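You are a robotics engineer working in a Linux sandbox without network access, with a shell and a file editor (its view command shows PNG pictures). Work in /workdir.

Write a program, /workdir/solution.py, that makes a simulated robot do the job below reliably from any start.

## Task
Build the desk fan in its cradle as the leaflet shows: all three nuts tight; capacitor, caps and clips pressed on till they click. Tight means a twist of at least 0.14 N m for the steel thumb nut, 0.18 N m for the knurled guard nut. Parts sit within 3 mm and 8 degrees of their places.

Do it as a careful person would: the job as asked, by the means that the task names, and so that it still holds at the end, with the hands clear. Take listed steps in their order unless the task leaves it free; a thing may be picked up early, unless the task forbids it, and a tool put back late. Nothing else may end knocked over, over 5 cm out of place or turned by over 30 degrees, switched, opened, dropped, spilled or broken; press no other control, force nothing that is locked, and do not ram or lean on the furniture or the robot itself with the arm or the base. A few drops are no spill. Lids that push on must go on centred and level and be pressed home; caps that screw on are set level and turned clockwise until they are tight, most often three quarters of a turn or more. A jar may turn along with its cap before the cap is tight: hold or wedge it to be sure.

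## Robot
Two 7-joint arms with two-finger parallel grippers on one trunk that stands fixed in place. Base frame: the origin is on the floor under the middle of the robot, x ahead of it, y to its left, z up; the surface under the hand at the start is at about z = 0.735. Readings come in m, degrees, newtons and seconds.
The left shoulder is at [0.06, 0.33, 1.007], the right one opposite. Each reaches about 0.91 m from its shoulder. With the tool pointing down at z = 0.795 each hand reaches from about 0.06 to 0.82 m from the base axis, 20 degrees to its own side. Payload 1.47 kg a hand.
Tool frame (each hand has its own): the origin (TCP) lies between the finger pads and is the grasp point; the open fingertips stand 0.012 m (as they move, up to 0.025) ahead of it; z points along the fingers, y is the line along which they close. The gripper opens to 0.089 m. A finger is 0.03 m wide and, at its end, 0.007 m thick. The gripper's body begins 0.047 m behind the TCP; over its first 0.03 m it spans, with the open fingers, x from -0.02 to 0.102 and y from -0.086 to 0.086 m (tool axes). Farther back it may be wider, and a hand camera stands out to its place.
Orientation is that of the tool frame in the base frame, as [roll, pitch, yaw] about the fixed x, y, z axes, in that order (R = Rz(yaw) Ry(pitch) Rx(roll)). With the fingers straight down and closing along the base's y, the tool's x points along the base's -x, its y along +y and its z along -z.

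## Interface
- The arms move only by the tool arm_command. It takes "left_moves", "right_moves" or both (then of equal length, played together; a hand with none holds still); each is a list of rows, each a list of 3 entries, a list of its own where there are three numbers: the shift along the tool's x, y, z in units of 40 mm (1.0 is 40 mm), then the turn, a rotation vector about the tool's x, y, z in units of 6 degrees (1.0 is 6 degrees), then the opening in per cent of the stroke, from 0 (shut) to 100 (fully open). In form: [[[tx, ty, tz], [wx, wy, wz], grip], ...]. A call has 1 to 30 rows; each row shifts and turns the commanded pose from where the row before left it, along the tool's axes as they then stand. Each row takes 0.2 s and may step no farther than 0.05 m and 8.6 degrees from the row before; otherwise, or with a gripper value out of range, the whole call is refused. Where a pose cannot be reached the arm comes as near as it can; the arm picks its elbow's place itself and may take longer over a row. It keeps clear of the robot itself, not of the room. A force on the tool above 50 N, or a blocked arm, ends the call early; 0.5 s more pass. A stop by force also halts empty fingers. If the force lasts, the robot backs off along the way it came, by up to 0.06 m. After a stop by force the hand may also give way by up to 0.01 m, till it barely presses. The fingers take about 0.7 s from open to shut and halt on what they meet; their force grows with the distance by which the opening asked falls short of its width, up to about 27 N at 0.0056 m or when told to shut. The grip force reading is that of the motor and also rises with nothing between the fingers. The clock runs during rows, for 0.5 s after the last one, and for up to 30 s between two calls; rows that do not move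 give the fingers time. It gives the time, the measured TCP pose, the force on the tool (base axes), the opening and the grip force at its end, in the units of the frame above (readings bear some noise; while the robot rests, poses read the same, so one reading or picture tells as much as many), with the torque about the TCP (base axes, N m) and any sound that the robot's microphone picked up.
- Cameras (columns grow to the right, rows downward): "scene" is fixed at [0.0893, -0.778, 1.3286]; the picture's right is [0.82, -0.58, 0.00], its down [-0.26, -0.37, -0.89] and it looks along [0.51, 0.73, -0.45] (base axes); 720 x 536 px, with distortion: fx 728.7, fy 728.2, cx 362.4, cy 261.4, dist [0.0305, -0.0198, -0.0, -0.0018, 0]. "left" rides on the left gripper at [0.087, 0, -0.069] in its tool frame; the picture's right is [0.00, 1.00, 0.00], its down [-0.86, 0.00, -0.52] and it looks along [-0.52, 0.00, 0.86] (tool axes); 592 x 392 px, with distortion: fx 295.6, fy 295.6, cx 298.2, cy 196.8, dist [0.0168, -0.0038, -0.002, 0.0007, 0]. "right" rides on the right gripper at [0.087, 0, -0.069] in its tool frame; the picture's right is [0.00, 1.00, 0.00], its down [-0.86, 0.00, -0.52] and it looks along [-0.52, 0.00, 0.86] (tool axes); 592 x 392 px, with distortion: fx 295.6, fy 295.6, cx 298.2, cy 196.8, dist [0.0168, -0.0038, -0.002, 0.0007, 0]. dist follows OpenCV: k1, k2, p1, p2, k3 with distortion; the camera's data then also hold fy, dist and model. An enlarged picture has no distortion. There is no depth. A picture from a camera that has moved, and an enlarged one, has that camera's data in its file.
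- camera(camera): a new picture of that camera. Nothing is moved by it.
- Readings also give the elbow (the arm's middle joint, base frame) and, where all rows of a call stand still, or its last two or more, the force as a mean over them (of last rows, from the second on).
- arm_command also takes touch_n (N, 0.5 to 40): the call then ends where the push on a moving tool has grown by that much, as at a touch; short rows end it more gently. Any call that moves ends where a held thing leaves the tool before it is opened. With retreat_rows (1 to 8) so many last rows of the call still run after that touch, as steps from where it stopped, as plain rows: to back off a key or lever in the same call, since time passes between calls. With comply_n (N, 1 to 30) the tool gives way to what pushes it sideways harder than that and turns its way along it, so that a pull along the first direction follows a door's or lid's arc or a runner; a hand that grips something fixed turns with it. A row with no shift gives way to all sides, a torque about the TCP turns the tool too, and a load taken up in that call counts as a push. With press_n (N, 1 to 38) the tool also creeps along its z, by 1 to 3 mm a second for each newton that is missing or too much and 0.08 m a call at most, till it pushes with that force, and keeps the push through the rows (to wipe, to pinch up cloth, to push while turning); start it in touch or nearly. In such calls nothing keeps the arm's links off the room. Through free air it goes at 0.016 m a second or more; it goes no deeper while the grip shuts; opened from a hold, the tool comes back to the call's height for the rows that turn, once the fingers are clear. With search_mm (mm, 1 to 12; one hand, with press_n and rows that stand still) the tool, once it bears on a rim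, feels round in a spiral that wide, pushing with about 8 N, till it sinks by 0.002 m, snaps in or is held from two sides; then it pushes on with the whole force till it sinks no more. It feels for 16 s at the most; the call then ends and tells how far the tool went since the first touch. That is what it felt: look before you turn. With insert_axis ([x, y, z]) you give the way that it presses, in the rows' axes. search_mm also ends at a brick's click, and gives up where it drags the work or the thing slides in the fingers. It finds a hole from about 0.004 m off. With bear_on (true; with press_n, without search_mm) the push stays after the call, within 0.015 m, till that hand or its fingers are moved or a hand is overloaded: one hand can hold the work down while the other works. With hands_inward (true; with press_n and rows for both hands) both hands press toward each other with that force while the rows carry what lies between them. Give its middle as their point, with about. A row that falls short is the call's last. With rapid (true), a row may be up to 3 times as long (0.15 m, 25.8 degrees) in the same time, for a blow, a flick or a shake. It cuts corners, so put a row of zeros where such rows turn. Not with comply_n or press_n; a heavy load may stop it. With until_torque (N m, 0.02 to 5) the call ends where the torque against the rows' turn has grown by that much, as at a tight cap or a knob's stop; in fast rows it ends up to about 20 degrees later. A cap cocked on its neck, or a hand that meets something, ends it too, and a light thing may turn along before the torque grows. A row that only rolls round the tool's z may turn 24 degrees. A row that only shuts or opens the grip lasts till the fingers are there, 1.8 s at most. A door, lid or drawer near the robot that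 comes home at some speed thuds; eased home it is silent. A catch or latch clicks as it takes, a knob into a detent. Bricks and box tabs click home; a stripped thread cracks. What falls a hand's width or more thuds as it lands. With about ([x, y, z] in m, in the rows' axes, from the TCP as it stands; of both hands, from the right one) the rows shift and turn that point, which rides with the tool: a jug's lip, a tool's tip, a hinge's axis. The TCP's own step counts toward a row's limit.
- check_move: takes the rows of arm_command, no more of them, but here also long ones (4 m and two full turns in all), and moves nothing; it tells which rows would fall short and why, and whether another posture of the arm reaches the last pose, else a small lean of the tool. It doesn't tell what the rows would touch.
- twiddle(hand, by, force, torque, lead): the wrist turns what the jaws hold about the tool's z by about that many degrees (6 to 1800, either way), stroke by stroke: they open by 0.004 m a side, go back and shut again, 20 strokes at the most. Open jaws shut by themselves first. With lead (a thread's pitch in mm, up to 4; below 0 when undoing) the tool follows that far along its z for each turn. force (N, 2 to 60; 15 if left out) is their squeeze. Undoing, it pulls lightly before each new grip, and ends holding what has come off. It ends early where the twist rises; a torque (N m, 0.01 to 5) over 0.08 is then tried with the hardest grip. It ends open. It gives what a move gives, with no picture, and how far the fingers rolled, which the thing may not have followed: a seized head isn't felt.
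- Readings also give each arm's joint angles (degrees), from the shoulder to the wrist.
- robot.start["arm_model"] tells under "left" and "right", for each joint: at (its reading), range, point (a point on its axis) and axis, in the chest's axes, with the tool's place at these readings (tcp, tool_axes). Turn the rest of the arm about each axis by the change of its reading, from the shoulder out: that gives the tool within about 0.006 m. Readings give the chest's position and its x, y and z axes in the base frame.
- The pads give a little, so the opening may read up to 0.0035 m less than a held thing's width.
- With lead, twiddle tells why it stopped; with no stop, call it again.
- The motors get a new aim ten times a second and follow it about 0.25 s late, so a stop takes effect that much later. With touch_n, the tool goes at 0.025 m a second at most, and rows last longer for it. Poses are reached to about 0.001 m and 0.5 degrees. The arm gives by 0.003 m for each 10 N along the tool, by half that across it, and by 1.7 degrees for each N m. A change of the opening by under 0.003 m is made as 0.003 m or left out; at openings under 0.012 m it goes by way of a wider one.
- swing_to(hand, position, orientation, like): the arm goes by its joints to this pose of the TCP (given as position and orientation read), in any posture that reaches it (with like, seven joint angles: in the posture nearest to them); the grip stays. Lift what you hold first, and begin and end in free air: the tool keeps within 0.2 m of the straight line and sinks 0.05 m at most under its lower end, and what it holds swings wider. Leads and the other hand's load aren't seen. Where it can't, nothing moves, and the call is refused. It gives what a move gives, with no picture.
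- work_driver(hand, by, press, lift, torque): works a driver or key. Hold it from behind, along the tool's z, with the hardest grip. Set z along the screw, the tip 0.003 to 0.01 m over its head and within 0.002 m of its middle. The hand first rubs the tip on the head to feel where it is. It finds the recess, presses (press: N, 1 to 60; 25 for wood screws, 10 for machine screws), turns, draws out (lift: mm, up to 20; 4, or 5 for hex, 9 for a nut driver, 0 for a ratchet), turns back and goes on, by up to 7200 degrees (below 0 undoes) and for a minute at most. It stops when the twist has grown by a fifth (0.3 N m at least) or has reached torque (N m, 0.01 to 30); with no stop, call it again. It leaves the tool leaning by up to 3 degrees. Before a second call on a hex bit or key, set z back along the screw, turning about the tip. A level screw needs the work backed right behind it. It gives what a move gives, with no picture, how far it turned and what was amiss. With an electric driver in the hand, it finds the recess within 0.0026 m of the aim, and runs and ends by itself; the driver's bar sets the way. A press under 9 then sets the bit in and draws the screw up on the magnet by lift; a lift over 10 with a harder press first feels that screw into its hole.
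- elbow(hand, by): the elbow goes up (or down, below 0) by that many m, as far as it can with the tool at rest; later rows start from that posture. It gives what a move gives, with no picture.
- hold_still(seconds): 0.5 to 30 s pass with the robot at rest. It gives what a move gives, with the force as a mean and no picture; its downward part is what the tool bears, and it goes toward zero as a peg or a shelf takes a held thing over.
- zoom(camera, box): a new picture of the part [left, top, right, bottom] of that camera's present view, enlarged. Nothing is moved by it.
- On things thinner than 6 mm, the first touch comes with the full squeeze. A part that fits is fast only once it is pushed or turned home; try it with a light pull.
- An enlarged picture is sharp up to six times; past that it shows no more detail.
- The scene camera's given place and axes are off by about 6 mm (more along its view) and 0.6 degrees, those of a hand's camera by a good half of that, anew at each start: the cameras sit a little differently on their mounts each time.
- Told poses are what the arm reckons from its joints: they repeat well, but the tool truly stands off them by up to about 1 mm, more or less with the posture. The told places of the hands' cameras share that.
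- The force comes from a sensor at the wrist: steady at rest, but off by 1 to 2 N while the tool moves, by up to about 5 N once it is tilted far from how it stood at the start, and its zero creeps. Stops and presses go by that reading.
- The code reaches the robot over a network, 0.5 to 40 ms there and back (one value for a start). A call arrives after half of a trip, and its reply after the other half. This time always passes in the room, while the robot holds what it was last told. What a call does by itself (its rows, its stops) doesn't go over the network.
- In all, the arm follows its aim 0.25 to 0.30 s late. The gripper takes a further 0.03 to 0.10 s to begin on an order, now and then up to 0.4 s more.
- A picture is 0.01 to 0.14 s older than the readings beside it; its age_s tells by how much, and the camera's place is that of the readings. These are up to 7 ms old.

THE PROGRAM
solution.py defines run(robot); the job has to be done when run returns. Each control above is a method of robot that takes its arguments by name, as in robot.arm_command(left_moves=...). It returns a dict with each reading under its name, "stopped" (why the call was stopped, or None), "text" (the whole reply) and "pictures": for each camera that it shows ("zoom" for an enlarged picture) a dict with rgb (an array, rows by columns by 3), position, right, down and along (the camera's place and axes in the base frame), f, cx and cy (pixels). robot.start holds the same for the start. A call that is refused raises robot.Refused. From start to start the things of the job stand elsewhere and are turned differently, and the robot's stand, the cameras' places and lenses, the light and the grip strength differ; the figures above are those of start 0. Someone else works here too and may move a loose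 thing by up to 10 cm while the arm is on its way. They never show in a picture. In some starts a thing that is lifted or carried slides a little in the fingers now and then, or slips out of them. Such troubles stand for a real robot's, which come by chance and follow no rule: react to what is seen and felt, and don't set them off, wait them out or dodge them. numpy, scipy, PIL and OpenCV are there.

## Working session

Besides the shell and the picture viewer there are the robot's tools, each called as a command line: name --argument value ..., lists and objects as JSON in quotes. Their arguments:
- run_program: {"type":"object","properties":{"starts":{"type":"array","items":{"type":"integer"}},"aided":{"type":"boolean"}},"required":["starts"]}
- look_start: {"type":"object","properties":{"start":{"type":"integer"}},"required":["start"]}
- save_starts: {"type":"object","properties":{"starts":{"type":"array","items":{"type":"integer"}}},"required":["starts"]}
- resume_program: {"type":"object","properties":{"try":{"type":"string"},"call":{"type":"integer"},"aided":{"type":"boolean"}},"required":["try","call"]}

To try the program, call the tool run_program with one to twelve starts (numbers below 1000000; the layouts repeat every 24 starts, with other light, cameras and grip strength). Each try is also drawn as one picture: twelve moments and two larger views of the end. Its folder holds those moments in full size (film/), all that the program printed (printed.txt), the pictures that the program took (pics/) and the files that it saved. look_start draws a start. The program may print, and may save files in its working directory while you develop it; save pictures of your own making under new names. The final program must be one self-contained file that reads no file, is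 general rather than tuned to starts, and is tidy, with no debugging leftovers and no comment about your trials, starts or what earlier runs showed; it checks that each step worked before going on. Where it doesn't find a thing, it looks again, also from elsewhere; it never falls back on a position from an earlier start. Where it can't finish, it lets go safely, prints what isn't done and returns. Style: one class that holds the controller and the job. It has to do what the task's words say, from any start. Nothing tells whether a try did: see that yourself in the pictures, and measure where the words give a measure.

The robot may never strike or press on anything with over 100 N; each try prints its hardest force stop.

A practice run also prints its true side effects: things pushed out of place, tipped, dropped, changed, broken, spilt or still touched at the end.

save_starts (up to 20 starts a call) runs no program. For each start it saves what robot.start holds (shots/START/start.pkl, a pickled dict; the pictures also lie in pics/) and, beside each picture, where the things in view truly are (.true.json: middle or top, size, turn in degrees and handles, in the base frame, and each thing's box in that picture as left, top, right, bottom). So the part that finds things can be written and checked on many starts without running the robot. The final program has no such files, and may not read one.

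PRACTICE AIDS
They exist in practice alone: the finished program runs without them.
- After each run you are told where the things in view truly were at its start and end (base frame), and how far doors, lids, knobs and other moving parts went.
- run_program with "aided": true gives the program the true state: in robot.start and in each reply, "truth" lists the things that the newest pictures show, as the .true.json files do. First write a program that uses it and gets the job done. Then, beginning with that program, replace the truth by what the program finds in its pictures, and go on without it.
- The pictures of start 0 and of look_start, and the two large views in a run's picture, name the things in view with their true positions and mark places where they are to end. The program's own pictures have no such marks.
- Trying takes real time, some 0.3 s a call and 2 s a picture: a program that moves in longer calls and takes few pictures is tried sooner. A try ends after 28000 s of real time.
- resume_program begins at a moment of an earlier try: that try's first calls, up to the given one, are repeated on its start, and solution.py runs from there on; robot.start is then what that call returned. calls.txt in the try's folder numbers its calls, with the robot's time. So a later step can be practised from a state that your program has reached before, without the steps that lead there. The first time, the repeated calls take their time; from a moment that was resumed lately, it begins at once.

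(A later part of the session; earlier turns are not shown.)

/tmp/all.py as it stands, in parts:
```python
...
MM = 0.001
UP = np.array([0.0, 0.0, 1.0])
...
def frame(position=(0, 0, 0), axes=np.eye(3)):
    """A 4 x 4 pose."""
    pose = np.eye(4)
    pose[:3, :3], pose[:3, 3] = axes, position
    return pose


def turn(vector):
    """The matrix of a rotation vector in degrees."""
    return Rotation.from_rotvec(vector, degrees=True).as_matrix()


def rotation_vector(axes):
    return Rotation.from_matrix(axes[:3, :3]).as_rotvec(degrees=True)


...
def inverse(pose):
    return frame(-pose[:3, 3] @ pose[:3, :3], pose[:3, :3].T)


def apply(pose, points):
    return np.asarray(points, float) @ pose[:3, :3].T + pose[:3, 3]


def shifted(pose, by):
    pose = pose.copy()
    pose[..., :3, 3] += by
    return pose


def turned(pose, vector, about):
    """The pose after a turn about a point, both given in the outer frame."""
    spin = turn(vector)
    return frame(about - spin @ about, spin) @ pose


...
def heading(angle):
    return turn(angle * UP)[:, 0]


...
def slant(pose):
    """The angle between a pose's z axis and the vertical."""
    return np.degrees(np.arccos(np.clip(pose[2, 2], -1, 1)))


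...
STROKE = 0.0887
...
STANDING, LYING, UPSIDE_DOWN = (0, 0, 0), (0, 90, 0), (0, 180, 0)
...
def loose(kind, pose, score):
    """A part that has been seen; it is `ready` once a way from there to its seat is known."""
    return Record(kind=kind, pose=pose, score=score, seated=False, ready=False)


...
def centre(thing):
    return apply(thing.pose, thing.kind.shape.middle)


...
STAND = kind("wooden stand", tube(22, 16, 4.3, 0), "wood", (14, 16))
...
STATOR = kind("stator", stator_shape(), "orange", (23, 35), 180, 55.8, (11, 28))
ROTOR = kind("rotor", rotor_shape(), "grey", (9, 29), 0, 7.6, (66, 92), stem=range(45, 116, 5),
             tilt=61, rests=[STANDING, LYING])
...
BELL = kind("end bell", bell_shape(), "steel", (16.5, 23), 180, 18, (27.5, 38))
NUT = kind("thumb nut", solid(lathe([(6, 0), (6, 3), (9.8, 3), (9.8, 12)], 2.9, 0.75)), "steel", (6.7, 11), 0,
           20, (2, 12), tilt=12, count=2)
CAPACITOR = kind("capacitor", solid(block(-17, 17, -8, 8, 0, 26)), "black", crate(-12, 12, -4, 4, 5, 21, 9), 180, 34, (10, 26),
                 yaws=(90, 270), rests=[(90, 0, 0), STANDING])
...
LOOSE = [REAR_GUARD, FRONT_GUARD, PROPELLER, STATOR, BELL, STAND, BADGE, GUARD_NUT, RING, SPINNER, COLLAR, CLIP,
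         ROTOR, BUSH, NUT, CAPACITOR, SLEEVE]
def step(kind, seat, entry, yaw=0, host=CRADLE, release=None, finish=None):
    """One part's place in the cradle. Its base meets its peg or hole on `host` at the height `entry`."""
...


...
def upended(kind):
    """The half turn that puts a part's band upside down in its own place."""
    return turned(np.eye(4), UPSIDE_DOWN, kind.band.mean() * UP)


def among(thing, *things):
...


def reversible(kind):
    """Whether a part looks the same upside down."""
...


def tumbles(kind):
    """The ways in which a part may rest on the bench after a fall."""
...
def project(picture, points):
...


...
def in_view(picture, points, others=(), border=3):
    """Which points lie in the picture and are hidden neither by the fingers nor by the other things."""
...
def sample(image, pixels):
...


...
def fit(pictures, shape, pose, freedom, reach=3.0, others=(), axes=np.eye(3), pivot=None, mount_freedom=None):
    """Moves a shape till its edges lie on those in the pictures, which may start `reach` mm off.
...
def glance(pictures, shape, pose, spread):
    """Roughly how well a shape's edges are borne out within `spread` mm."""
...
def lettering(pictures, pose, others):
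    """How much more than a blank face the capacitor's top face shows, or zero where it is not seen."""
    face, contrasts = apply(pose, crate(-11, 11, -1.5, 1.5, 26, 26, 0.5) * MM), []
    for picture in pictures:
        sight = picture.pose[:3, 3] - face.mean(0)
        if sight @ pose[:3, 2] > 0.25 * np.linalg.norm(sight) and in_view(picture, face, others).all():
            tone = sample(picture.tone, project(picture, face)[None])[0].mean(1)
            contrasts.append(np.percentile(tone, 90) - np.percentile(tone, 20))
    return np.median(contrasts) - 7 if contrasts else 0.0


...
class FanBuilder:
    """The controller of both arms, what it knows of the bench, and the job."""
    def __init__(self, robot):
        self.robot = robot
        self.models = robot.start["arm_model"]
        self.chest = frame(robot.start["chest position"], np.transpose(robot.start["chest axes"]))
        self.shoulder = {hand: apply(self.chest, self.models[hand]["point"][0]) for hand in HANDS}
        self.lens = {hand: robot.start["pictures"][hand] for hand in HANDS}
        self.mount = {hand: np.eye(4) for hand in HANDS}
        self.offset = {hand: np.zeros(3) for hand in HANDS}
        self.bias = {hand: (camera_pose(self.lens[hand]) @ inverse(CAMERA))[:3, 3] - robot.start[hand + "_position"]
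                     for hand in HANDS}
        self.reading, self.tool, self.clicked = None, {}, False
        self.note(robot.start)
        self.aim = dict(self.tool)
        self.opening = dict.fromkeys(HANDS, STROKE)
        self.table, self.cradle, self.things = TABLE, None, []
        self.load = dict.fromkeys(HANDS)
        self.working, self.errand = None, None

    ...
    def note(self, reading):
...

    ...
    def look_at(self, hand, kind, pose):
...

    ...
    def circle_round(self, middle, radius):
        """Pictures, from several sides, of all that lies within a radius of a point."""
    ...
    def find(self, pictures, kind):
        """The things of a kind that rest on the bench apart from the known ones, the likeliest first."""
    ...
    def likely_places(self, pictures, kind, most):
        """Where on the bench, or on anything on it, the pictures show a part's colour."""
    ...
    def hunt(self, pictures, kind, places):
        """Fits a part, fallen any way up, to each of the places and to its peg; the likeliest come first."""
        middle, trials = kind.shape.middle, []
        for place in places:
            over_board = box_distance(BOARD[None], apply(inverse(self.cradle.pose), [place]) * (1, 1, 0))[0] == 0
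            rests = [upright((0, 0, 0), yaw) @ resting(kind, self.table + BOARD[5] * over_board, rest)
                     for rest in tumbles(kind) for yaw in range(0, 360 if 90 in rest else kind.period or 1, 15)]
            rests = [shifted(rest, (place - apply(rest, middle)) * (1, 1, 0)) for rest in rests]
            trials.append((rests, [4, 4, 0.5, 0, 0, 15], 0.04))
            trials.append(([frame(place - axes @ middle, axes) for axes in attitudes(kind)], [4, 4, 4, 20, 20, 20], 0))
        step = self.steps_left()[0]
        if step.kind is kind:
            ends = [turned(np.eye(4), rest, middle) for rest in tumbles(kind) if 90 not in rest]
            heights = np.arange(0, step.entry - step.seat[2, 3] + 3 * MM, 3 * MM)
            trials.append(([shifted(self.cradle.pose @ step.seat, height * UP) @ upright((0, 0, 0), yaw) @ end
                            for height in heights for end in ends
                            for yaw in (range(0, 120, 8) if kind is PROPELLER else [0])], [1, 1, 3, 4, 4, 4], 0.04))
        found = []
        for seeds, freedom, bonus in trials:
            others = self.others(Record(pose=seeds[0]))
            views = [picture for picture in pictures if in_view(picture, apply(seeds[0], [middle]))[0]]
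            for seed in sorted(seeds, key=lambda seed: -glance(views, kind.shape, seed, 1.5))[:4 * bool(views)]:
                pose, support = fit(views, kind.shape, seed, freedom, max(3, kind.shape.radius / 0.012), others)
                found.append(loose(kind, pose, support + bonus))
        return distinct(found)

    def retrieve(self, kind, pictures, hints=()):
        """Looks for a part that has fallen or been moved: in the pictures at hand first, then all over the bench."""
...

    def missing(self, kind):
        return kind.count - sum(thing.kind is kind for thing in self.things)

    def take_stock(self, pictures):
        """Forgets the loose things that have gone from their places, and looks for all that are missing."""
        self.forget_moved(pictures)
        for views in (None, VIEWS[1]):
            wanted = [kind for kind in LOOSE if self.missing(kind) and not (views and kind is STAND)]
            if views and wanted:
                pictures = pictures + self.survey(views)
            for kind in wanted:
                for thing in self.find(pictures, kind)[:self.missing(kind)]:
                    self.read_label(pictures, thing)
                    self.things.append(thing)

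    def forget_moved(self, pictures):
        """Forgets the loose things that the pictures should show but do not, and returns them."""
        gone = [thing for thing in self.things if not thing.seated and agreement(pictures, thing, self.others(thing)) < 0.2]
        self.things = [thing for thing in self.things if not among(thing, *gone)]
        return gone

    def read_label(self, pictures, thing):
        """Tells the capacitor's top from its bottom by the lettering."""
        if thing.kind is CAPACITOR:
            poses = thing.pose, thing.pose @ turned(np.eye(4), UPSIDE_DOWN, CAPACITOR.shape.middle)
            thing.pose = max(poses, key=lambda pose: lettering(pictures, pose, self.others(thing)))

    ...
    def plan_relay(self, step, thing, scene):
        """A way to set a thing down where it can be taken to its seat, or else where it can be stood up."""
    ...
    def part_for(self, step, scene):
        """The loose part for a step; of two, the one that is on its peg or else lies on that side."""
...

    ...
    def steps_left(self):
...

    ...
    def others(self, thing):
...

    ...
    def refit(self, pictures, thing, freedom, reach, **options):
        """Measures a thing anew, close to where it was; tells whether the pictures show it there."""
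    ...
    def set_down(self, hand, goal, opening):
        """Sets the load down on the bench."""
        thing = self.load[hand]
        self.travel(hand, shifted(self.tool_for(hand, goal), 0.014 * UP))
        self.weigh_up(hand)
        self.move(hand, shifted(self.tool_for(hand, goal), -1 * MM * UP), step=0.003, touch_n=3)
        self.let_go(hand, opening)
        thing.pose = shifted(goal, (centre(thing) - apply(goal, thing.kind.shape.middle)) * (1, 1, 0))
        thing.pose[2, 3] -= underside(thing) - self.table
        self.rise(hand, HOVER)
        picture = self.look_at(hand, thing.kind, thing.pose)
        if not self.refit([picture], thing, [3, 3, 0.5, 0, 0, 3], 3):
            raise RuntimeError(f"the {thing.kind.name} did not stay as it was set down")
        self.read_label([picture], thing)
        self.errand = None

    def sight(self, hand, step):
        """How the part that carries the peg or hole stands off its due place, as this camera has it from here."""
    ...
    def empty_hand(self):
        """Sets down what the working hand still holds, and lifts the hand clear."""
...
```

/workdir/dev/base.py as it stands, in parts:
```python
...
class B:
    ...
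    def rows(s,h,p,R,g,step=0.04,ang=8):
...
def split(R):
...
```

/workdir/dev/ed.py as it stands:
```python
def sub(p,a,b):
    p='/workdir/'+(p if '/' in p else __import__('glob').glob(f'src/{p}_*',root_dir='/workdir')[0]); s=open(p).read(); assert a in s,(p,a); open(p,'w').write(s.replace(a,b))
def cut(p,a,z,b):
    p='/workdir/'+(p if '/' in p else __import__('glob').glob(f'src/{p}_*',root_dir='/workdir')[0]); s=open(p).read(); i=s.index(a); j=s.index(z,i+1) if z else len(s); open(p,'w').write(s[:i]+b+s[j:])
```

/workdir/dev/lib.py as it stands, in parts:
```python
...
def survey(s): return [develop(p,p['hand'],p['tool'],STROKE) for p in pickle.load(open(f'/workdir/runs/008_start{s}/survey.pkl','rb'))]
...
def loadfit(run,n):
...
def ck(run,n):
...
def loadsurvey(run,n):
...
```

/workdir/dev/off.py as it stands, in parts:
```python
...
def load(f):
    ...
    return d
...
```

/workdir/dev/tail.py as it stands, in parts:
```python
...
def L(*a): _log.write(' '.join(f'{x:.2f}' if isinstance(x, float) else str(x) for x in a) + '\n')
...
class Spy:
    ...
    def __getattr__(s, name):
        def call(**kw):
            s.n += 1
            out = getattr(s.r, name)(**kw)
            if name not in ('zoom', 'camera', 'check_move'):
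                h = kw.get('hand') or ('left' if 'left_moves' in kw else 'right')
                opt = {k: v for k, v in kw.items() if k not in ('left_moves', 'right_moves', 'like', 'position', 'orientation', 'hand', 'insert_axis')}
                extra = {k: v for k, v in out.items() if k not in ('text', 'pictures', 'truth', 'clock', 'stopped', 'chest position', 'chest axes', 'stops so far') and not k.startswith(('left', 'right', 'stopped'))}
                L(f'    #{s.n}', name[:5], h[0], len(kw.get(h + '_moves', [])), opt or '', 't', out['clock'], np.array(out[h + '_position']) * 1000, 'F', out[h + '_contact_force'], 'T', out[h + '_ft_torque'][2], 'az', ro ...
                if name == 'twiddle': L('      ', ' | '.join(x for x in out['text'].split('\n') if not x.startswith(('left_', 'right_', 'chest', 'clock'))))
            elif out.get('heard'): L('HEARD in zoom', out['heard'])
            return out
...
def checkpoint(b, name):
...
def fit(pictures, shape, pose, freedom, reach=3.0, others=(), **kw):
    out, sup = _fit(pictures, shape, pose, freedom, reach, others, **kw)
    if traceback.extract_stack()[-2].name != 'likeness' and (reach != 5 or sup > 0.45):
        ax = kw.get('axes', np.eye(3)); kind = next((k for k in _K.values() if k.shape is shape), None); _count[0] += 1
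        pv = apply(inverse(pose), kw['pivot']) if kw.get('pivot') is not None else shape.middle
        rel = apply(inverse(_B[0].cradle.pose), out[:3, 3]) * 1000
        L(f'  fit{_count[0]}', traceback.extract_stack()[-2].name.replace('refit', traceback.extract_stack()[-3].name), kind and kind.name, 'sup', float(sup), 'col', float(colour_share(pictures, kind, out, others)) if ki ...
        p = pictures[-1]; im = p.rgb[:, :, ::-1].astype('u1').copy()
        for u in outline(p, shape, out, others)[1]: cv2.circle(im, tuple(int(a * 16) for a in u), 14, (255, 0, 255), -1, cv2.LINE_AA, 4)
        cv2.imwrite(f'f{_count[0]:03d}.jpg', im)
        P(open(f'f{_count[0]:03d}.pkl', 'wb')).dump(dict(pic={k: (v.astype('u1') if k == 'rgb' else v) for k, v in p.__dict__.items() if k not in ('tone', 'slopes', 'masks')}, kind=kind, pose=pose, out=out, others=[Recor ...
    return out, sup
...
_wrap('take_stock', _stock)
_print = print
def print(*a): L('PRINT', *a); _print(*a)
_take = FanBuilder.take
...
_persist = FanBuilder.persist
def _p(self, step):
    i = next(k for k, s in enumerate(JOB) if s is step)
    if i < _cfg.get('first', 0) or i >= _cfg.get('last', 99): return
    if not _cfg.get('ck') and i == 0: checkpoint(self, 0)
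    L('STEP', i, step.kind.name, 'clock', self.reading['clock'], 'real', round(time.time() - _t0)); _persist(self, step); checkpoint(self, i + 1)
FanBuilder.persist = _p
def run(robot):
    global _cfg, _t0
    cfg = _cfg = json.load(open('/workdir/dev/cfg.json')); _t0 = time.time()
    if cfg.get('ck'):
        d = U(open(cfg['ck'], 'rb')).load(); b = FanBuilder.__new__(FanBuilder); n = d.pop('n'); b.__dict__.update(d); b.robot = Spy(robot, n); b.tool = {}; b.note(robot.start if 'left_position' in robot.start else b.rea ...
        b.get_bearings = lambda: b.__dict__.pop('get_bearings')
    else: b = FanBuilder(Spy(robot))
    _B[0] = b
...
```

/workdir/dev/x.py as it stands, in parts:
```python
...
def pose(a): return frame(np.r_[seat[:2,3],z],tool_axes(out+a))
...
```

View /tmp/m.png

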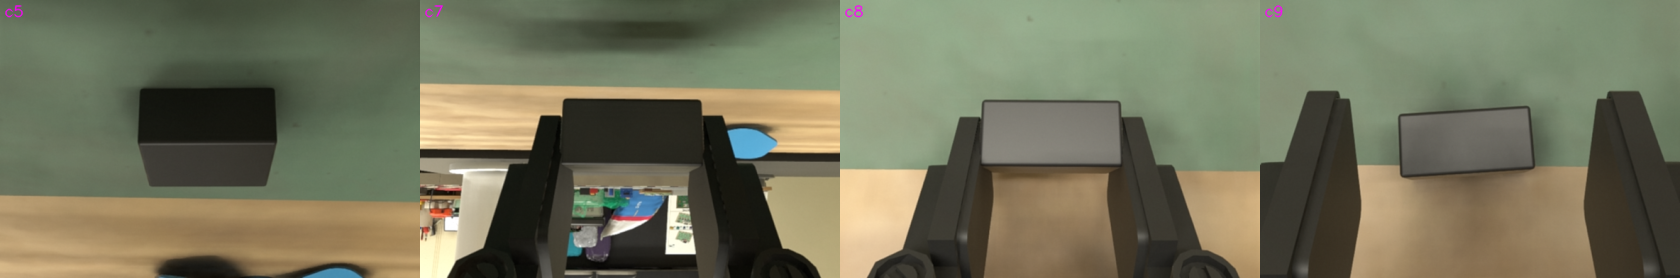

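```bash
cd /workdir && cat > /tmp/r9.py <<'E'
exec(open('/workdir/dev/lib.py').read())
def let(p,pose,others):
    g=np.stack(np.meshgrid(np.arange(-13,13.1,.5),np.arange(-4.5,4.6,.5),[26]),-1)[:,:,0]*MM
    face=apply(pose,g); sight=p.pose[:3,3]-face.mean((0,1))
    if sight@pose[:3,2]>0.25*np.linalg.norm(sight) and in_view(p,face.reshape(-1,3),others).all():
        t=sample(p.tone,project(p,face)).mean(2)
        band=t[6:13,4:-4]; a=np.percentile(band,90)-np.percentile(band,20)
        ridge=(2*t[7:12].mean(0)-t[:2].mean(0)-t[-2:].mean(0))[4:-4].mean()/2
        return (round(float(a),1),round(float(ridge),1),round(float(sight@pose[:3,2]/np.linalg.norm(sight)),2))
F=turned(np.eye(4),UPSIDE_DOWN,CAPACITOR.shape.middle)
for s in (1,4,5,8):
    T,P=loadsurvey(f'021_start{s}',1); c=[t for t in T if t.kind is CAPACITOR][0]
    print(s,[[x for x in (let(p,X,[]) for p in P) if x] for X in (c.pose,c.pose@F)])
    for l in open(f'runs/021_start{s}/log.txt'):
        if l.startswith('  fit') and 'capacitor' in l:
            d=loadfit(f'021_start{s}',int(l.split()[0][3:])); print('   ',l.split()[1],[let(d.pic,X,d.others) for X in (d.out,d.out@F)],end='')
    print()
for s in (7,10,11,16,23):
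    P=survey(s); X=[T for n,T in pickle.load(open(f'dev/things{s}.pkl','rb')) if n=='capacitor'][0]
    out=[[],[]]
    for p in P:
        if in_view(p,X[None,:3,3])[0]:
            Y=fit([p],CAPACITOR.shape,X,[5,5,.5,0,0,3],5)[0]
            for k,Z in enumerate((Y,Y@F)):
                if let(p,Z,[]): out[k].append(let(p,Z,[]))
    print(s,round(slant(X)),out)
E
OMP_NUM_THREADS=1 python3 /tmp/r9.py
```

```text
1 [[(15.4, -8.0, 0.35), (13.7, -10.0, 0.35)], [(4.6, -6.6, 0.29)]]
    take [(83.9, 43.7, 0.74), None]    take [(77.9, 36.6, 0.93), None]    weigh_up [(58.3, 30.8, 0.93), None]    weigh_up [(109.0, 52.2, 0.92), None]    set_down [(85.9, 39.4, 0.96), None]    take [(95.5, 49.6, 0.75), None]    take [(65.3, 40.8, 0.53), None]    weigh_up [(60.5, 34.7, 0.53), None]    weigh_up [(51.8, 26.9, 0.52), None]    fit_part [(98.9, 54.7, 0.63), None]
4 [[], [(6.4, -8.2, 0.28), (6.8, -8.5, 0.28)]]
    take [(2.0, 0.4, 0.85), None]    take [(3.0, 0.6, 0.99), None]    weigh_up [(1.7, 0.8, 0.99), None]    weigh_up [(2.7, 0.3, 0.99), None]    set_down [(6.0, 0.4, 1.0), None]
5 [[(5.4, -5.4, 0.28)], [(2.2, -3.6, 0.29), (3.1, -5.1, 0.35)]]
    take [(48.5, 28.1, 0.75), None]    take [(57.0, 27.9, 0.94), None]    weigh_up [(54.9, 24.5, 0.93), None]    weigh_up [(102.4, 49.3, 0.93), None]    set_down [(98.4, 42.0, 0.97), None]
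8 [[(29.4, -2.6, 0.48)], [(1.5, 1.7, 0.63)]]
    take [(69.2, 27.5, 0.83), None]    take [(63.9, 14.6, 0.99), None]    weigh_up [(46.6, 23.6, 0.98), None]    weigh_up [(39.9, 13.3, 0.98), None]    set_down [(33.7, 8.3, 0.99), None]    take [(75.1, 28.8, 0.76), None]    take [(51.6, 22.8, 0.52), None]    weigh_up [(44.2, 18.7, 0.52), None]    weigh_up [(47.7, 20.4, 0.51), None]    fit_part [(93.8, 40.5, 0.67), None]
7 90 [[(17.2, 25.7, 0.59)], [(2.2, -1.3, 0.44)]]
10 90 [[(8.9, -0.5, 0.31), (8.9, 0.2, 0.31)], [(2.4, -3.4, 0.36)]]
11 90 [[], []]
16 90 [[(1.6, 0.7, 0.57)], []]
23 90 [[], []]
```

```bash
cd /workdir && cat > /tmp/e.py <<'E'
exec(open('/workdir/dev/ed.py').read())
cut('g','    def take_stock(','    def forget_moved','''    def take_stock(self, pictures):
        """Finds all of the parts."""
        for kind in LOOSE:
            self.things += self.find(pictures, kind)[:kind.count]
        for thing in self.things:
            if thing.kind is CAPACITOR:
                self.read_label(self.circle_round(centre(thing), 0.03), thing)
        for kind in (kind for kind in LOOSE if kind is not STAND):
            for _ in range(kind.count - sum(thing.kind is kind for thing in self.things)):
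                self.retrieve(kind, pictures)

''')
cut('g','    def missing(','    def take_stock','')
sub('g','poses = thing.pose, thing.pose @ turned(np.eye(4), UPSIDE_DOWN, CAPACITOR.shape.middle)','poses = thing.pose, thing.pose @ upended(CAPACITOR)')
sub('g','''            ends = [turned(np.eye(4), rest, middle) for rest in tumbles(kind) if 90 not in rest]
''','''            ends = [np.eye(4), upended(kind)][:1 + (UPSIDE_DOWN in tumbles(kind))]
''')
sub('d','''    """The half turn that puts a part's band upside down in its own place."""
    return turned(np.eye(4), UPSIDE_DOWN, kind.band.mean() * UP)''','''    """The half turn that puts a part upside down in its own place."""
    return turned(np.eye(4), UPSIDE_DOWN, kind.shape.middle)''')
sub('e','return np.median(contrasts) - 7 if contrasts else 0.0','return np.median(contrasts) - 12 if contrasts else 0.0')
cut('i','        picture = self.look_at(hand, thing.kind, thing.pose)\n        if not self.refit([picture], thing, [3, 3, 0.5, 0, 0, 3], 3):','        self.errand = None','''        if not self.refit([self.look_at(hand, thing.kind, thing.pose)], thing, [3, 3, 0.5, 0, 0, 3], 3):
            raise RuntimeError(f"the {thing.kind.name} did not stay as it was set down")
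''')
# dev tail
sub('dev/tail.py',"""    if traceback.extract_stack()[-2].name != 'likeness' and""","""    if traceback.extract_stack()[-2].name not in ('likeness', 'hunt', '_ret', '<listcomp>', '<genexpr>') and""")
sub('dev/tail.py',"""            out = getattr(s.r, name)(**kw)
""","""            out = getattr(s.r, name)(**kw)
            if out.get('truth') and name == 'zoom': _T.append(out['truth'])
""")
sub('dev/tail.py',"_print = print\n","""_T = []
def _dump(ps): return [{k: (v.astype('u1') if k == 'rgb' else v) for k, v in p.__dict__.items() if k not in ('tone', 'slopes', 'masks')} for p in ps]
_nh = [0]; _hunt = FanBuilder.hunt
def _h(self, pictures, kind, places):
    t0 = time.time(); out = _hunt(self, pictures, kind, places); _nh[0] += 1
    P(open(f'hunt{_nh[0]}.pkl', 'wb')).dump(dict(things=self.things, pics=_dump(pictures), kind=kind, places=places, out=out, truth=_truth(self, kind), lost=self.__dict__.get('_lost')))
    L(f'  hunt{_nh[0]}', kind.name, len(pictures), f'{time.time() - t0:.0f}s', '; '.join(f'{t.score:.2f} {(apply(inverse(self.cradle.pose), centre(t)) * 1000).round()} s{slant(t.pose):.0f}' for t in out[:3]))
    return out
FanBuilder.hunt = _h
def _truth(b, kind):
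    word = {'rear guard': 'rear', 'front guard': 'front', 'guard nut': 'guard nut', 'guard clip': 'clip', 'badge cap': 'badge', 'spinner cap': 'spinner'}.get(kind.name, kind.name.split()[-1])
    if kind is NUT: word = 'thumb nut'
    seen = {}
    for T in _T:
        for t in (T['things'] if isinstance(T, dict) else T):
            if word in t['name'] and all(np.linalg.norm(centre(o) - t['centre']) > 0.008 for o in b.things if o.kind is kind): seen = t
    return seen
_retrieve = FanBuilder.retrieve
def _ret(self, kind, pictures, *a):
    n = len(self.things); _retrieve(self, kind, pictures, *a)
    got = self.things.pop() if len(self.things) > n else None; t = _truth(self, kind)
    L('  RETRIEVE', kind.name, got and ((apply(inverse(self.cradle.pose), centre(got)) * 1000).round(), round(slant(got.pose)), round(float(got.score), 2)), 'TRUE', t and ((apply(inverse(self.cradle.pose), t['centre']) * 1000).round(), t.get('tilt'), t.get('yaw')))
    tilt = t and t.get('tilt', 0)
    if t and _cfg.get('help') and (not got or np.linalg.norm(centre(got) - t['centre']) > 0.006 or min(abs(slant(got.pose) - tilt), abs(180 - slant(got.pose) - tilt) + 999 * (not reversible(kind))) > 15):
        c = np.array(t['centre']) + (self.table - 0.735) * UP; close = self.circle_round(c, max(kind.shape.radius + 0.012, 0.03)); others = self.others(Record(pose=frame(c)))
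        R = [turn(tilt * heading(a)) @ turn(y * UP) for a in range(0, 360, 15)[:1 + 99 * (5 < tilt < 175)] for y in range(0, kind.period or 1, 10)]
        S = sorted((frame(c - r @ kind.shape.middle, r) for r in R), key=lambda s: -glance(close, kind.shape, s, 1.5))[:6]
        pose, sup = max([fit(close, kind.shape, s, [2, 2, 2, 3, 3, 8], 3, others) for s in S], key=lambda r: r[1])
        _nh[0] += 1; got = loose(kind, pose, sup); self.read_label(close, got)
        P(open(f'hunt{_nh[0]}.pkl', 'wb')).dump(dict(things=self.things, pics=_dump(close), kind=kind, places=[c], out=[got], truth=t))
        L(f'  HELPED hunt{_nh[0]}', float(sup), round(slant(got.pose)))
    if got: self.things.append(got)
FanBuilder.retrieve = _ret
_recover = FanBuilder.recover
def _rec(self, step):
    _T.clear(); self._lost = self.errand and self.errand.pose; _recover(self, step)
FanBuilder.recover = _rec
_play = FanBuilder.play; _rng = np.random.default_rng(); _drops = {}
def _pl(self, hand, rows, **options):
    load = self.load[hand]
    if load and _cfg.get('drop') and not options and self.opening[hand] == 0 and all(np.ndim(r) for r in rows) and _drops.get(id(self.steps_left()[0]), 0) < _cfg.get('most', 1):
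        near = [np.linalg.norm((r @ load.held - self.cradle.pose)[:2, 3]) < 0.04 + load.kind.shape.radius for r in rows]
        hits = [k for k in range(len(rows)) if _rng.random() < _cfg['drop'] * (1 + _cfg.get('near', 0) * near[k])]
        if hits:
            k = hits[0]; key = id(self.steps_left()[0]); _drops[key] = _drops.get(key, 0) + 1
            L('  DROP', load.kind.name, 'at', (apply(inverse(self.cradle.pose), (rows[k] @ load.held)[:3, 3]) * 1000).round(), 'row', k, 'of', len(rows))
            part, steps, before = rows[:k + 3], [], self.aim[hand]
            for j, row in enumerate(part + [part[-1]] * 2):
                st = inverse(before) @ row; before = row
                steps.append([(st[:3, 3] / 0.04).tolist(), (rotation_vector(st) / 6).tolist(), 100 * (load.width + 0.008) / STROKE if j >= k else 0.0])
            while steps: self.note(self.robot.arm_command(**{hand + '_moves': steps[:30]})); steps = steps[30:]
            self.aim[hand] = before; self.load[hand] = None; _play(self, hand, [shifted(before, 0.01 * UP)]); load.pose = before @ load.held
            raise RuntimeError(f'the {load.kind.name} was dropped on purpose')
    return _play(self, hand, rows, **options)
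FanBuilder.play = _pl
_print = print
""")
sub('dev/tail.py',"""    L('STEP', i, step.kind.name, 'clock', self.reading['clock'], 'real', round(time.time() - _t0)); _persist(self, step); checkpoint(self, i + 1)
""","""    L('STEP', i, step.kind.name, 'clock', self.reading['clock'], 'real', round(time.time() - _t0))
    try: _persist(self, step)
    except RuntimeError as e:
        if not _cfg.get('skip') or among(step.kind, STATOR, ROTOR, BELL): raise
        L('SKIPPED', e); self.empty_hand(); t = self.part_for(step, self.things)
        if t: self.things = [o for o in self.things if o is not t]
        self.things.append(Record(kind=step.kind, pose=self.cradle.pose @ step.seat, seated=True)); self.errand = None
    checkpoint(self, i + 1)
""")
sub('dev/mk',"json.dump(c,","import os\nc.update(json.loads(os.environ.get('CFG','{}')))\njson.dump(c,")
E
python3 /tmp/e.py; CFG='{"drop":0.04,"near":1,"help":1,"skip":1}' dev/mk; cat dev/cfg.json; cat > /tmp/r6.py <<'E'
exec(open('/workdir/dev/lib.py').read())
run='021_start4'; b=ck(run+'/',9); K=NUT
for n in (3,4):
    T,P=loadsurvey(run,n); b.things=[t for t in T if t.kind is not K or t.seated]; b.cradle=b.things[0]
    t0=time.time(); F=b.hunt(P,K,b.likely_places(P,K,6)); print(f'{time.time()-t0:.0f}s',[((centre(t)*1000).round().tolist(),round(slant(t.pose)),round(float(t.score),2)) for t in F])
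b.go_looking=lambda h,t:(print(h,(t[:3,3]*1000).round(),round(slant(t)),end='; '),h)[1]; b.look=lambda *a:0
for c in ([.553,-.014,.76],[.79,.05,.745],[.33,.3,.745],[.69,.04,.8],[.75,-.4,.745]):
    t0=time.time(); b.circle_round(np.array(c),.03); print(f'{time.time()-t0:.1f}s')
E
OMP_NUM_THREADS=1 python3 /tmp/r6.py; OMP_NUM_THREADS=1 python3 dev/pl.py 021_start4 021_start5 10 11
```

```text
{"drop": 0.04, "near": 1, "help": 1, "skip": 1}10s [([658.0, -26.0, 739.0], 0, 0.59), ([589.0, -4.0, 817.0], 7, 0.34), ([712.0, -382.0, 737.0], 104, 0.24), ([442.0, -365.0, 737.0], 73, 0.22), ([650.0, -27.0, 757.0], 57, 0.21), ([809.0, -363.0, 740.0], 80, 0.19), ([729.0, -373.0, 744.0], 90, 0.16)]
7s [([589.0, -4.0, 817.0], 6, 0.36), ([552.0, -14.0, 757.0], 180, 0.33), ([442.0, -365.0, 736.0], 72, 0.23), ([696.0, -382.0, 743.0], 105, 0.2), ([809.0, -363.0, 739.0], 80, 0.19), ([715.0, -381.0, 736.0], 133, 0.17), ([730.0, -375.0, 744.0], 90, 0.12)]
left [491.  -9. 897.] 172; left [532. -73. 897.] 172; left [604. -50. 897.] 172; left [634.  55. 951.] 172; left [527.  42. 897.] 172; 0.1s
left [728.  40. 882.] 172; left [755.  64. 891.] 149; left [751.  98. 882.] 172; 0.0s
left [232. 257. 936.] 172; left [339. 238. 882.] 172; left [392. 293. 882.] 172; left [353. 358. 882.] 172; left [244. 363. 936.] 172; 0.1s
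left [628.  34. 937.] 172; left [687.  23. 950.] 170; left [705.  33. 950.] 170; left [701.  53. 950.] 170; left [654.  91. 937.] 172; 0.1s
right [ 664. -338.  936.] 172; right [ 737. -435.  961.] 149; right [ 713. -396.  961.] 149; right [ 744. -363.  961.] 149; right [ 653. -444.  936.] 172; 0.1s
021_start4 36s <capacitor l-48 90>0> <guard cli l0 0>0> <badge cap r0 0>0> l0/5 l0/3 r0/1 r-12/2 r-12/3 l0/4 r0/3 r0/1 l0/1 r0/2 l12/3 l0/1 l12/3 l0/2 l24/5 r0/2 l-12/4 l0/4 r0/1
021_start5 30s <rotor r96 90>90> <capacitor r-60 90>0> r0/5 r0/3 r0/1 l-48/5 r-12/3 r0/2 r0/2 r0/1 r0/1 r0/1 l12/3 l0/1 l0/1 l0/2 l24/6 r0/1 r0/3 r24/5 r24/5
10 53s <capacitor l48 90>90> <capacitor l-48 90>0> <guard cli r-24 0>0> r0/4 r0/3 r0/1 l-12/2 <guard nut l12 0>0> l-12/3 l0/2 r0/3 r0/1 r0/2 r0/1 l12/3 l0/1 r0/2 l0/2 l-24/7 r-12/3 l0/3 r-12/10 r24/5
11 26s <capacitor r-48 90>0> <guard nut l0 0>0> <spinner c r0 0>0> <guard cli r0 0>0> r0/4 r0/3 r0/0 r-60/10 r-12/3 r0/2 r0/2 r0/1 r0/1 r0/1 r12/3 l0/2 l0/1 l0/2 l0/1 r0/1 l0/3 r0/4 r0/3
```

```bash
cd /workdir && sed -i "s/if load and _cfg.get('drop') and not options/if load and _cfg.get('drop') and load.kind.name not in _cfg.get('spare', '') and not options/" dev/tail.py && CFG='{"drop":0.05,"near":1,"help":1,"skip":1,"spare":"rotor capacitor"}' dev/mk 4; cat dev/cfg.json
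```

```text
{"last": 4, "drop": 0.05, "near": 1, "help": 1, "skip": 1, "spare": "rotor capacitor"}
```

run_program --starts '[5,11,3,12]' --aided true

```text
start 5: the program ran to its end; ended at 1360 s after 785 calls; force stops 0; side effects: none; picture: runs/022_start5/film.png
truly, at the start (base frame, m): bronze bush middle [0.513, -0.08, 0.741], turned 13.0 degrees; oil wick ring middle [0.667, -0.082, 0.739], turned -119.0 degrees; motor stator middle [0.502, -0.27, 0.753], turned -177.0 degrees; motor rotor middle [0.732, -0.091, 0.752], turned 93.0 degrees; thrust collar middle [0.685, -0.204, 0.74], turned -53.0 degrees; spacer sleeve middle [0.481, 0.024, 0.741], turned -22.0 degrees; spacer sleeve middle [0.406, -0.446, 0.741], turned -45.0 degrees; motor end bell middle [0.298, -0.244, 0.754], turned -165.0 degrees; rear fan guard middle [0.683, 0.213, 0.757], turned -93.0 degrees; fan propeller middle [0.4, 0.236, 0.744], turned -85.0 degrees; front fan guard middle [0.695, -0.326, 0.754], turned 2.0 degrees; steel thumb nut middle [0.523, -0.166, 0.741], turned -11.0 degrees; steel thumb nut middle [0.383, -0.097, 0.741], turned -164.0 degrees; motor capacitor middle [0.503, 0.125, 0.743], turned 11.0 degrees; knurled guard nut middle [0.315, 0.011, 0.74], turned 48.0 degrees; spinner cap middle [0.66, 0.023, 0.742], turned 78.0 degrees
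truly, at the end (base frame, m): bronze bush middle [0.518, -0.104, 0.742], turned 90.0 degrees; oil wick ring middle [0.59, -0.056, 0.76], turned -52.0 degrees; motor stator middle [0.59, -0.057, 0.785], turned -90.0 degrees; motor rotor middle [0.59, -0.055, 0.816], turned -18.0 degrees; thrust collar middle [0.685, -0.204, 0.74], turned -53.0 degrees; spacer sleeve middle [0.481, 0.024, 0.741], turned -22.0 degrees; spacer sleeve middle [0.406, -0.446, 0.741], turned -45.0 degrees; motor end bell middle [0.298, -0.244, 0.754], turned -165.0 degrees; rear fan guard middle [0.683, 0.213, 0.757], turned -93.0 degrees; fan propeller middle [0.4, 0.236, 0.744], turned -85.0 degrees; front fan guard middle [0.695, -0.326, 0.754], turned 2.0 degrees; steel thumb nut middle [0.381, -0.32, 0.741], turned -26.0 degrees; steel thumb nut middle [0.375, -0.097, 0.741], turned -160.0 degrees; motor capacitor middle [0.539, 0.12, 0.748], turned 89.0 degrees; knurled guard nut middle [0.315, 0.011, 0.74], turned 48.0 degrees; spinner cap middle [0.66, 0.023, 0.742], turned 78.0 degrees
Setback: the bronze bush was dropped on purpose.
Setback: there is no way to take the bronze bush to its seat.
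Setback: there is no way to take the bronze bush to its seat.
Setback: there is no way to take the bronze bush to its seat.
Setback: there is no way to take the bronze bush to its seat.
Setback: there is no way to take the bronze bush to its seat.
Setback: there is no way to take the bronze bush to its seat.
Setback: there is no way to take the bronze bush to its seat.
Setback: there is no way to take the bronze bush to its seat.
Setback: there is no way to take the bronze bush to its seat.
Setback: there is no way to take the bronze bush to its seat.
Setback: there is no way to take the bronze bush to its seat.
Setback: the oil wick ring was dropped on purpose.
Setback: the stator was dropped on purpose.
The fan is built.

start 11: the program ran to its end; ended at 1668 s after 823 calls; force stops 0; side effects: none; picture: runs/022_start11/film.png
truly, at the start (base frame, m): bronze bush middle [0.496, -0.291, 0.741], turned 4.0 degrees; oil wick ring middle [0.587, -0.219, 0.739], turned -166.0 degrees; motor stator middle [0.481, -0.374, 0.753], turned -148.0 degrees; motor rotor middle [0.639, -0.214, 0.752], turned -178.0 degrees; thrust collar middle [0.485, -0.167, 0.74], turned 90.0 degrees; spacer sleeve middle [0.655, -0.244, 0.741], turned 110.0 degrees; spacer sleeve middle [0.444, -0.207, 0.741], turned 167.0 degrees; motor end bell middle [0.423, 0.011, 0.754], turned -127.0 degrees; rear fan guard middle [0.751, 0.283, 0.757], turned 12.0 degrees; fan propeller middle [0.51, 0.233, 0.744], turned -161.0 degrees; front fan guard middle [0.673, -0.359, 0.754], turned -2.0 degrees; steel thumb nut middle [0.519, -0.234, 0.741], turned 72.0 degrees; steel thumb nut middle [0.448, -0.086, 0.741], turned 96.0 degrees; motor capacitor middle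 [0.351, -0.215, 0.743], turned -126.0 degrees; knurled guard nut middle [0.631, 0.033, 0.74], turned -161.0 degrees; spinner cap middle [0.684, -0.042, 0.742], turned 128.0 degrees
truly, at the end (base frame, m): bronze bush middle [0.59, -0.057, 0.762], turned 42.0 degrees; oil wick ring middle [0.59, -0.057, 0.76], turned -114.0 degrees; motor stator middle [0.59, -0.057, 0.785], turned -90.0 degrees; motor rotor middle [0.716, 0.013, 0.752], turned -61.0 degrees; thrust collar middle [0.485, -0.167, 0.74], turned 90.0 degrees; spacer sleeve middle [0.656, -0.244, 0.741], turned 110.0 degrees; spacer sleeve middle [0.444, -0.207, 0.741], turned 167.0 degrees; motor end bell middle [0.423, 0.011, 0.754], turned -127.0 degrees; rear fan guard middle [0.751, 0.283, 0.757], turned 12.0 degrees; fan propeller middle [0.51, 0.233, 0.744], turned -161.0 degrees; front fan guard middle [0.673, -0.359, 0.754], turned -2.0 degrees; steel thumb nut middle [0.519, -0.234, 0.741], turned 72.0 degrees; steel thumb nut middle [0.448, -0.086, 0.741], turned 96.0 degrees; motor capacitor middle [0.358, -0.121, 0.748], turned 90.0 degrees; knurled guard nut middle [0.521, 0.099, 0.74], turned -102.0 degrees; spinner cap middle [0.542, 0.042, 0.742], turned 153.0 degrees
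Setback: the spinner cap was dropped on purpose.
Setback: the oil wick ring was dropped on purpose.
Setback: the stator was dropped on purpose.
The fan is built.

start 3: the program ran to its end; ended at 1196 s after 753 calls; force stops 0; side effects: none; picture: runs/022_start3/film.png
truly, at the start (base frame, m): bronze bush middle [0.766, 0.136, 0.741], turned 67.0 degrees; oil wick ring middle [0.473, 0.179, 0.739], turned -87.0 degrees; motor stator middle [0.483, -0.042, 0.753], turned -5.0 degrees; motor rotor middle [0.775, 0.048, 0.752], turned -88.0 degrees; thrust collar middle [0.617, 0.229, 0.74], turned -30.0 degrees; spacer sleeve middle [0.562, 0.21, 0.741], turned 61.0 degrees; spacer sleeve middle [0.591, -0.03, 0.741], turned 116.0 degrees; motor end bell middle [0.397, -0.142, 0.754], turned -178.0 degrees; rear fan guard middle [0.76, 0.348, 0.757], turned -90.0 degrees; fan propeller middle [0.584, 0.348, 0.744], turned -98.0 degrees; front fan guard middle [0.729, -0.148, 0.754], turned -5.0 degrees; steel thumb nut middle [0.532, -0.17, 0.741], turned -176.0 degrees; steel thumb nut middle [0.464, -0.242, 0.741], turned 131.0 degrees; motor capacitor middle [0.426, 0.278, 0.743], turned 125.0 degrees; knurled guard nut middle [0.404, 0.137, 0.74], turned -163.0 degrees; spinner cap middle [0.702, 0.202, 0.742], turned 138.0 degrees
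truly, at the end (base frame, m): 
Setback: the oil wick ring was dropped on purpose.
Setback: the stator was dropped on purpose.
Setback: the front guard was dropped on purpose.
Setback: there is no way to take the rotor to its seat.
Setback: there is no way to take the rotor to its seat.
Setback: there is no way to take the rotor to its seat.
Setback: there is no way to take the rotor to its seat.
Setback: there is no way to take the rotor to its seat.
Setback: there is no way to take the rotor to its seat.
Setback: there is no way to take the rotor to its seat.
Setback: there is no way to take the rotor to its seat.
Setback: there is no way to take the rotor to its seat.
Setback: there is no way to take the rotor to its seat.
Setback: there is no way to take the rotor to its seat.
Stopped: the rotor could not be fitted. Not fitted: rotor, thrust collar, spacer sleeve, spacer sleeve, end bell, thumb nut, thumb nut, capacitor, rear guard, guard nut, propeller, spinner cap, front guard, guard clip, guard clip, badge cap

start 12: the program ran to its end; ended at 3024 s after 1201 calls; force stops 0; side effects: none; picture: runs/022_start12/film.png
truly, at the start (base frame, m): bronze bush middle [0.53, 0.002, 0.741], turned -82.0 degrees; oil wick ring middle [0.758, -0.216, 0.739], turned -49.0 degrees; motor stator middle [0.378, -0.254, 0.753], turned 161.0 degrees; motor rotor middle [0.771, -0.131, 0.752], turned 96.0 degrees; thrust collar middle [0.447, 0.025, 0.74], turned 79.0 degrees; spacer sleeve middle [0.44, -0.147, 0.741], turned 56.0 degrees; spacer sleeve middle [0.528, -0.048, 0.741], turned -99.0 degrees; motor end bell middle [0.513, -0.404, 0.754], turned -100.0 degrees; rear fan guard middle [0.76, 0.148, 0.757], turned -90.0 degrees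; fan propeller middle [0.437, 0.169, 0.744], turned 68.0 degrees; front fan guard middle [0.742, -0.397, 0.754], turned 3.0 degrees; steel thumb nut middle [0.629, -0.223, 0.741], turned -13.0 degrees; steel thumb nut middle [0.523, -0.169, 0.741], turned 86.0 degrees; motor capacitor middle [0.731, -0.063, 0.743], turned -139.0 degrees; knurled guard nut middle [0.566, 0.166, 0.74], turned 123.0 degrees; spinner cap middle [0.592, 0.075, 0.742], turned -142.0 degrees
truly, at the end (base frame, m): bronze bush middle [0.641, -0.107, 0.762], turned -73.0 degrees; oil wick ring middle [0.64, -0.107, 0.76], turned 29.0 degrees; motor stator middle [0.64, -0.107, 0.785], turned -90.0 degrees; motor rotor middle [0.78, -0.132, 0.752], turned 90.0 degrees; thrust collar middle [0.447, 0.025, 0.74], turned 79.0 degrees; spacer sleeve middle [0.44, -0.147, 0.741], turned 56.0 degrees; spacer sleeve middle [0.528, -0.048, 0.741], turned -99.0 degrees; motor end bell middle [0.513, -0.404, 0.754], turned -100.0 degrees; rear fan guard middle [0.339, -0.32, 0.757], turned -89.0 degrees; fan propeller middle [0.437, 0.169, 0.744], turned 68.0 degrees; front fan guard middle [0.742, -0.397, 0.754], turned 3.0 degrees; steel thumb nut middle [0.541, -0.236, 0.741], turned 31.0 degrees; steel thumb nut middle [0.464, -0.103, 0.741], turned 31.0 degrees; motor capacitor middle [0.399, -0.061, 0.748], turned 90.0 degrees; knurled guard nut middle [0.566, 0.166, 0.74], turned 123.0 degrees; spinner cap middle [0.592, 0.075, 0.742], turned -142.0 degrees
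Setback: the fingers did not close on the bronze bush.
Setback: the bronze bush was dropped on purpose.
Setback: the oil wick ring was dropped on purpose.
Setback: the stator was dropped on purpose.
Setback: the guard clip has slipped out of the fingers.
Setback: the thumb nut was dropped on purpose.
Setback: there is no room to take the rotor.
Setback: there is no room to take the rotor.
Setback: there is no room to take the rotor.
Setback: there is no room to take the rotor.
Setback: there is no room to take the rotor.
Setback: there is no room to take the rotor.
Setback: there is no room to take the rotor.
Setback: there is no room to take the rotor.
Setback: there is no room to take the rotor.
Setback: there is no room to take the rotor.
Stopped: the rotor could not be fitted. Not fitted: rotor, thrust collar, spacer sleeve, spacer sleeve, end bell, thumb nut, thumb nut, capacitor, rear guard, guard nut, propeller, spinner cap, front guard, guard clip, guard clip, badge cap
```

```bash
cd /workdir; cat > dev/ev <<'E'
#!/bin/bash
# dev/ev run-dir : events only
grep -E "^STEP|^ take |DROP|hunt|RETRIEVE|HELPED|PRINT|SKIPPED|^END|Traceback|Error|plan_relay.*array|insert" /workdir/runs/$1/log.txt | sed -E "s/np.float64//g; s/array//g; s/  +/ /g; s/\[ /[/g; s/\. / /g; s/\.\]/]/g; s/'//g; s/, open.*//; s/PRINT Setback: the/!/; s/ plan_relay [0-9]*s/ relay/" | uniq | cut -c1-${W:-130}
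E
chmod +x dev/ev; dev/ev 022_start5 | head -80
```

```text
STEP 0 bronze bush clock 185.20 real 285
 relay rotor (([340., 80]), 90)
 take rotor [732.3 -89.7 750.4] (right, 12.1, 96, 0, 66.0
 relay capacitor (([540., 120]), 0)
 take capacitor [505.2 124.7 741.7] (right, 10.5, -60, -4, 1.5
 take bronze bush [513.6 -80.3 739.8] (right, 5.1, 0, -8, 7.3
 DROP bronze bush at [-10 33 63] row 4 of 12
! bronze bush was dropped on purpose.
 hunt1 bronze bush 5 7s 0.52 [-47 71 8] s90; 0.35 [-0 -1 24] s2; 0.31 [-64 -44 6] s29
 hunt2 bronze bush 5 4s 0.56 [-47 71 9] s90
 RETRIEVE bronze bush (([-47., 71., 9]), 90, 0.56) TRUE (([-47., 73., 8]), 90, 90.0)
 relay guard clip (([440., -160]), 0)
 take guard clip [473.7 -70.3 741.7] (right, 0.9, 0, 0, 4.0
 relay thumb nut (([380., -320]), 0)
 take thumb nut [524 -166.8 739.8] (right, 0.8, 0, 0, 2.0
 relay guard clip (([460., -160]), 0)
 take guard clip [441 -159.3 741.8] (right, 0.9, 0, 0, 4.0
!re is no way to take the bronze bush to its seat.
 relay guard clip (([460., -160]), 0)
 take guard clip [460.7 -160.3 741.8] (right, 0.9, 0, 0, 4.0
 relay guard clip (([460., -160]), 0)
 take guard clip [460.9 -159.7 741.8] (right, 0.9, 0, 0, 4.0
 relay guard clip (([460., -160]), 0)
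 take guard clip [460.8 -159.8 741.8] (right, 0.9, 0, 0, 4.0
!re is no way to take the bronze bush to its seat.
 relay guard clip (([460., -160]), 0)
 take guard clip [461.2 -159.4 741.8] (right, 0.9, 0, 0, 4.0
 relay guard clip (([460., -160]), 0)
 take guard clip [460 -160 741.8] (right, 0.9, 0, 0, 4.0
 relay guard clip (([460., -160]), 0)
 take guard clip [460.9 -159.1 741.8] (right, 0.9, 0, 0, 4.0
!re is no way to take the bronze bush to its seat.
 relay guard clip (([460., -160]), 0)
 take guard clip [460.4 -159.3 741.8] (right, 0.9, 0, 0, 4.0
 relay guard clip (([460., -160]), 0)
 take guard clip [461.6 -159.4 741.8] (right, 0.9, 0, 0, 4.0
 relay guard clip (([460., -160]), 0)
 take guard clip [460.7 -159.8 741.8] (right, 0.9, 0, 0, 4.0
!re is no way to take the bronze bush to its seat.
 relay guard clip (([460., -160]), 0)
 take guard clip [460.5 -159.9 741.8] (right, 0.9, 0, 0, 4.0
 relay guard clip (([460., -160]), 0)
 take guard clip [461.3 -159.6 741.8] (right, 0.9, 0, 0, 4.0
 relay guard clip (([460., -160]), 0)
 take guard clip [460.5 -159.9 741.8] (right, 0.9, 0, 0, 4.0
!re is no way to take the bronze bush to its seat.
 relay guard clip (([460., -160]), 0)
 take guard clip [460.4 -159.8 741.8] (right, 0.9, 0, 0, 4.0
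 relay guard clip (([460., -160]), 0)
 take guard clip [460.3 -159.2 741.8] (right, 0.9, 0, 0, 4.0
 relay guard clip (([460., -160]), 0)
 take guard clip [460 -160.2 741.8] (right, 0.9, 0, 0, 4.0
!re is no way to take the bronze bush to its seat.
 relay guard clip (([460., -160]), 0)
 take guard clip [460.6 -159.1 741.8] (right, 0.9, 0, 0, 4.0
 relay guard clip (([460., -160]), 0)
 take guard clip [460.2 -159.5 741.8] (right, 0.9, 0, 0, 4.0
 relay guard clip (([460., -160]), 0)
 take guard clip [461.1 -159.7 741.8] (right, 0.9, 0, 0, 4.0
!re is no way to take the bronze bush to its seat.
 relay guard clip (([460., -160]), 0)
 take guard clip [460.8 -160.1 741.8] (right, 0.9, 0, 0, 4.0
 relay guard clip (([460., -160]), 0)
 take guard clip [460.5 -159.7 741.8] (right, 0.9, 0, 0, 4.0
 relay guard clip (([460., -160]), 0)
 take guard clip [461 -159.5 741.8] (right, 0.9, 0, 0, 4.0
!re is no way to take the bronze bush to its seat.
 relay guard clip (([460., -160]), 0)
 take guard clip [460.4 -159.2 741.8] (right, 0.9, 0, 0, 4.0
 relay guard clip (([460., -160]), 0)
 take guard clip [460.2 -159.3 741.8] (right, 0.9, 0, 0, 4.0
 relay guard clip (([460., -160]), 0)
 take guard clip [460.6 -159.1 741.8] (right, 0.9, 0, 0, 4.0
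!re is no way to take the bronze bush to its seat.
 relay guard clip (([460., -160]), 0)
 take guard clip [460.6 -159.3 741.8] (right, 0.9, 0, 0, 4.0
 relay guard clip (([460., -160]), 0)
 take guard clip [461 -159.4 741.8] (right, 0.9, 0, 0, 4.0
 relay guard clip (([460., -160]), 0)
 take guard clip [461.1 -159.7 741.8] (right, 0.9, 0, 0, 4.0
```

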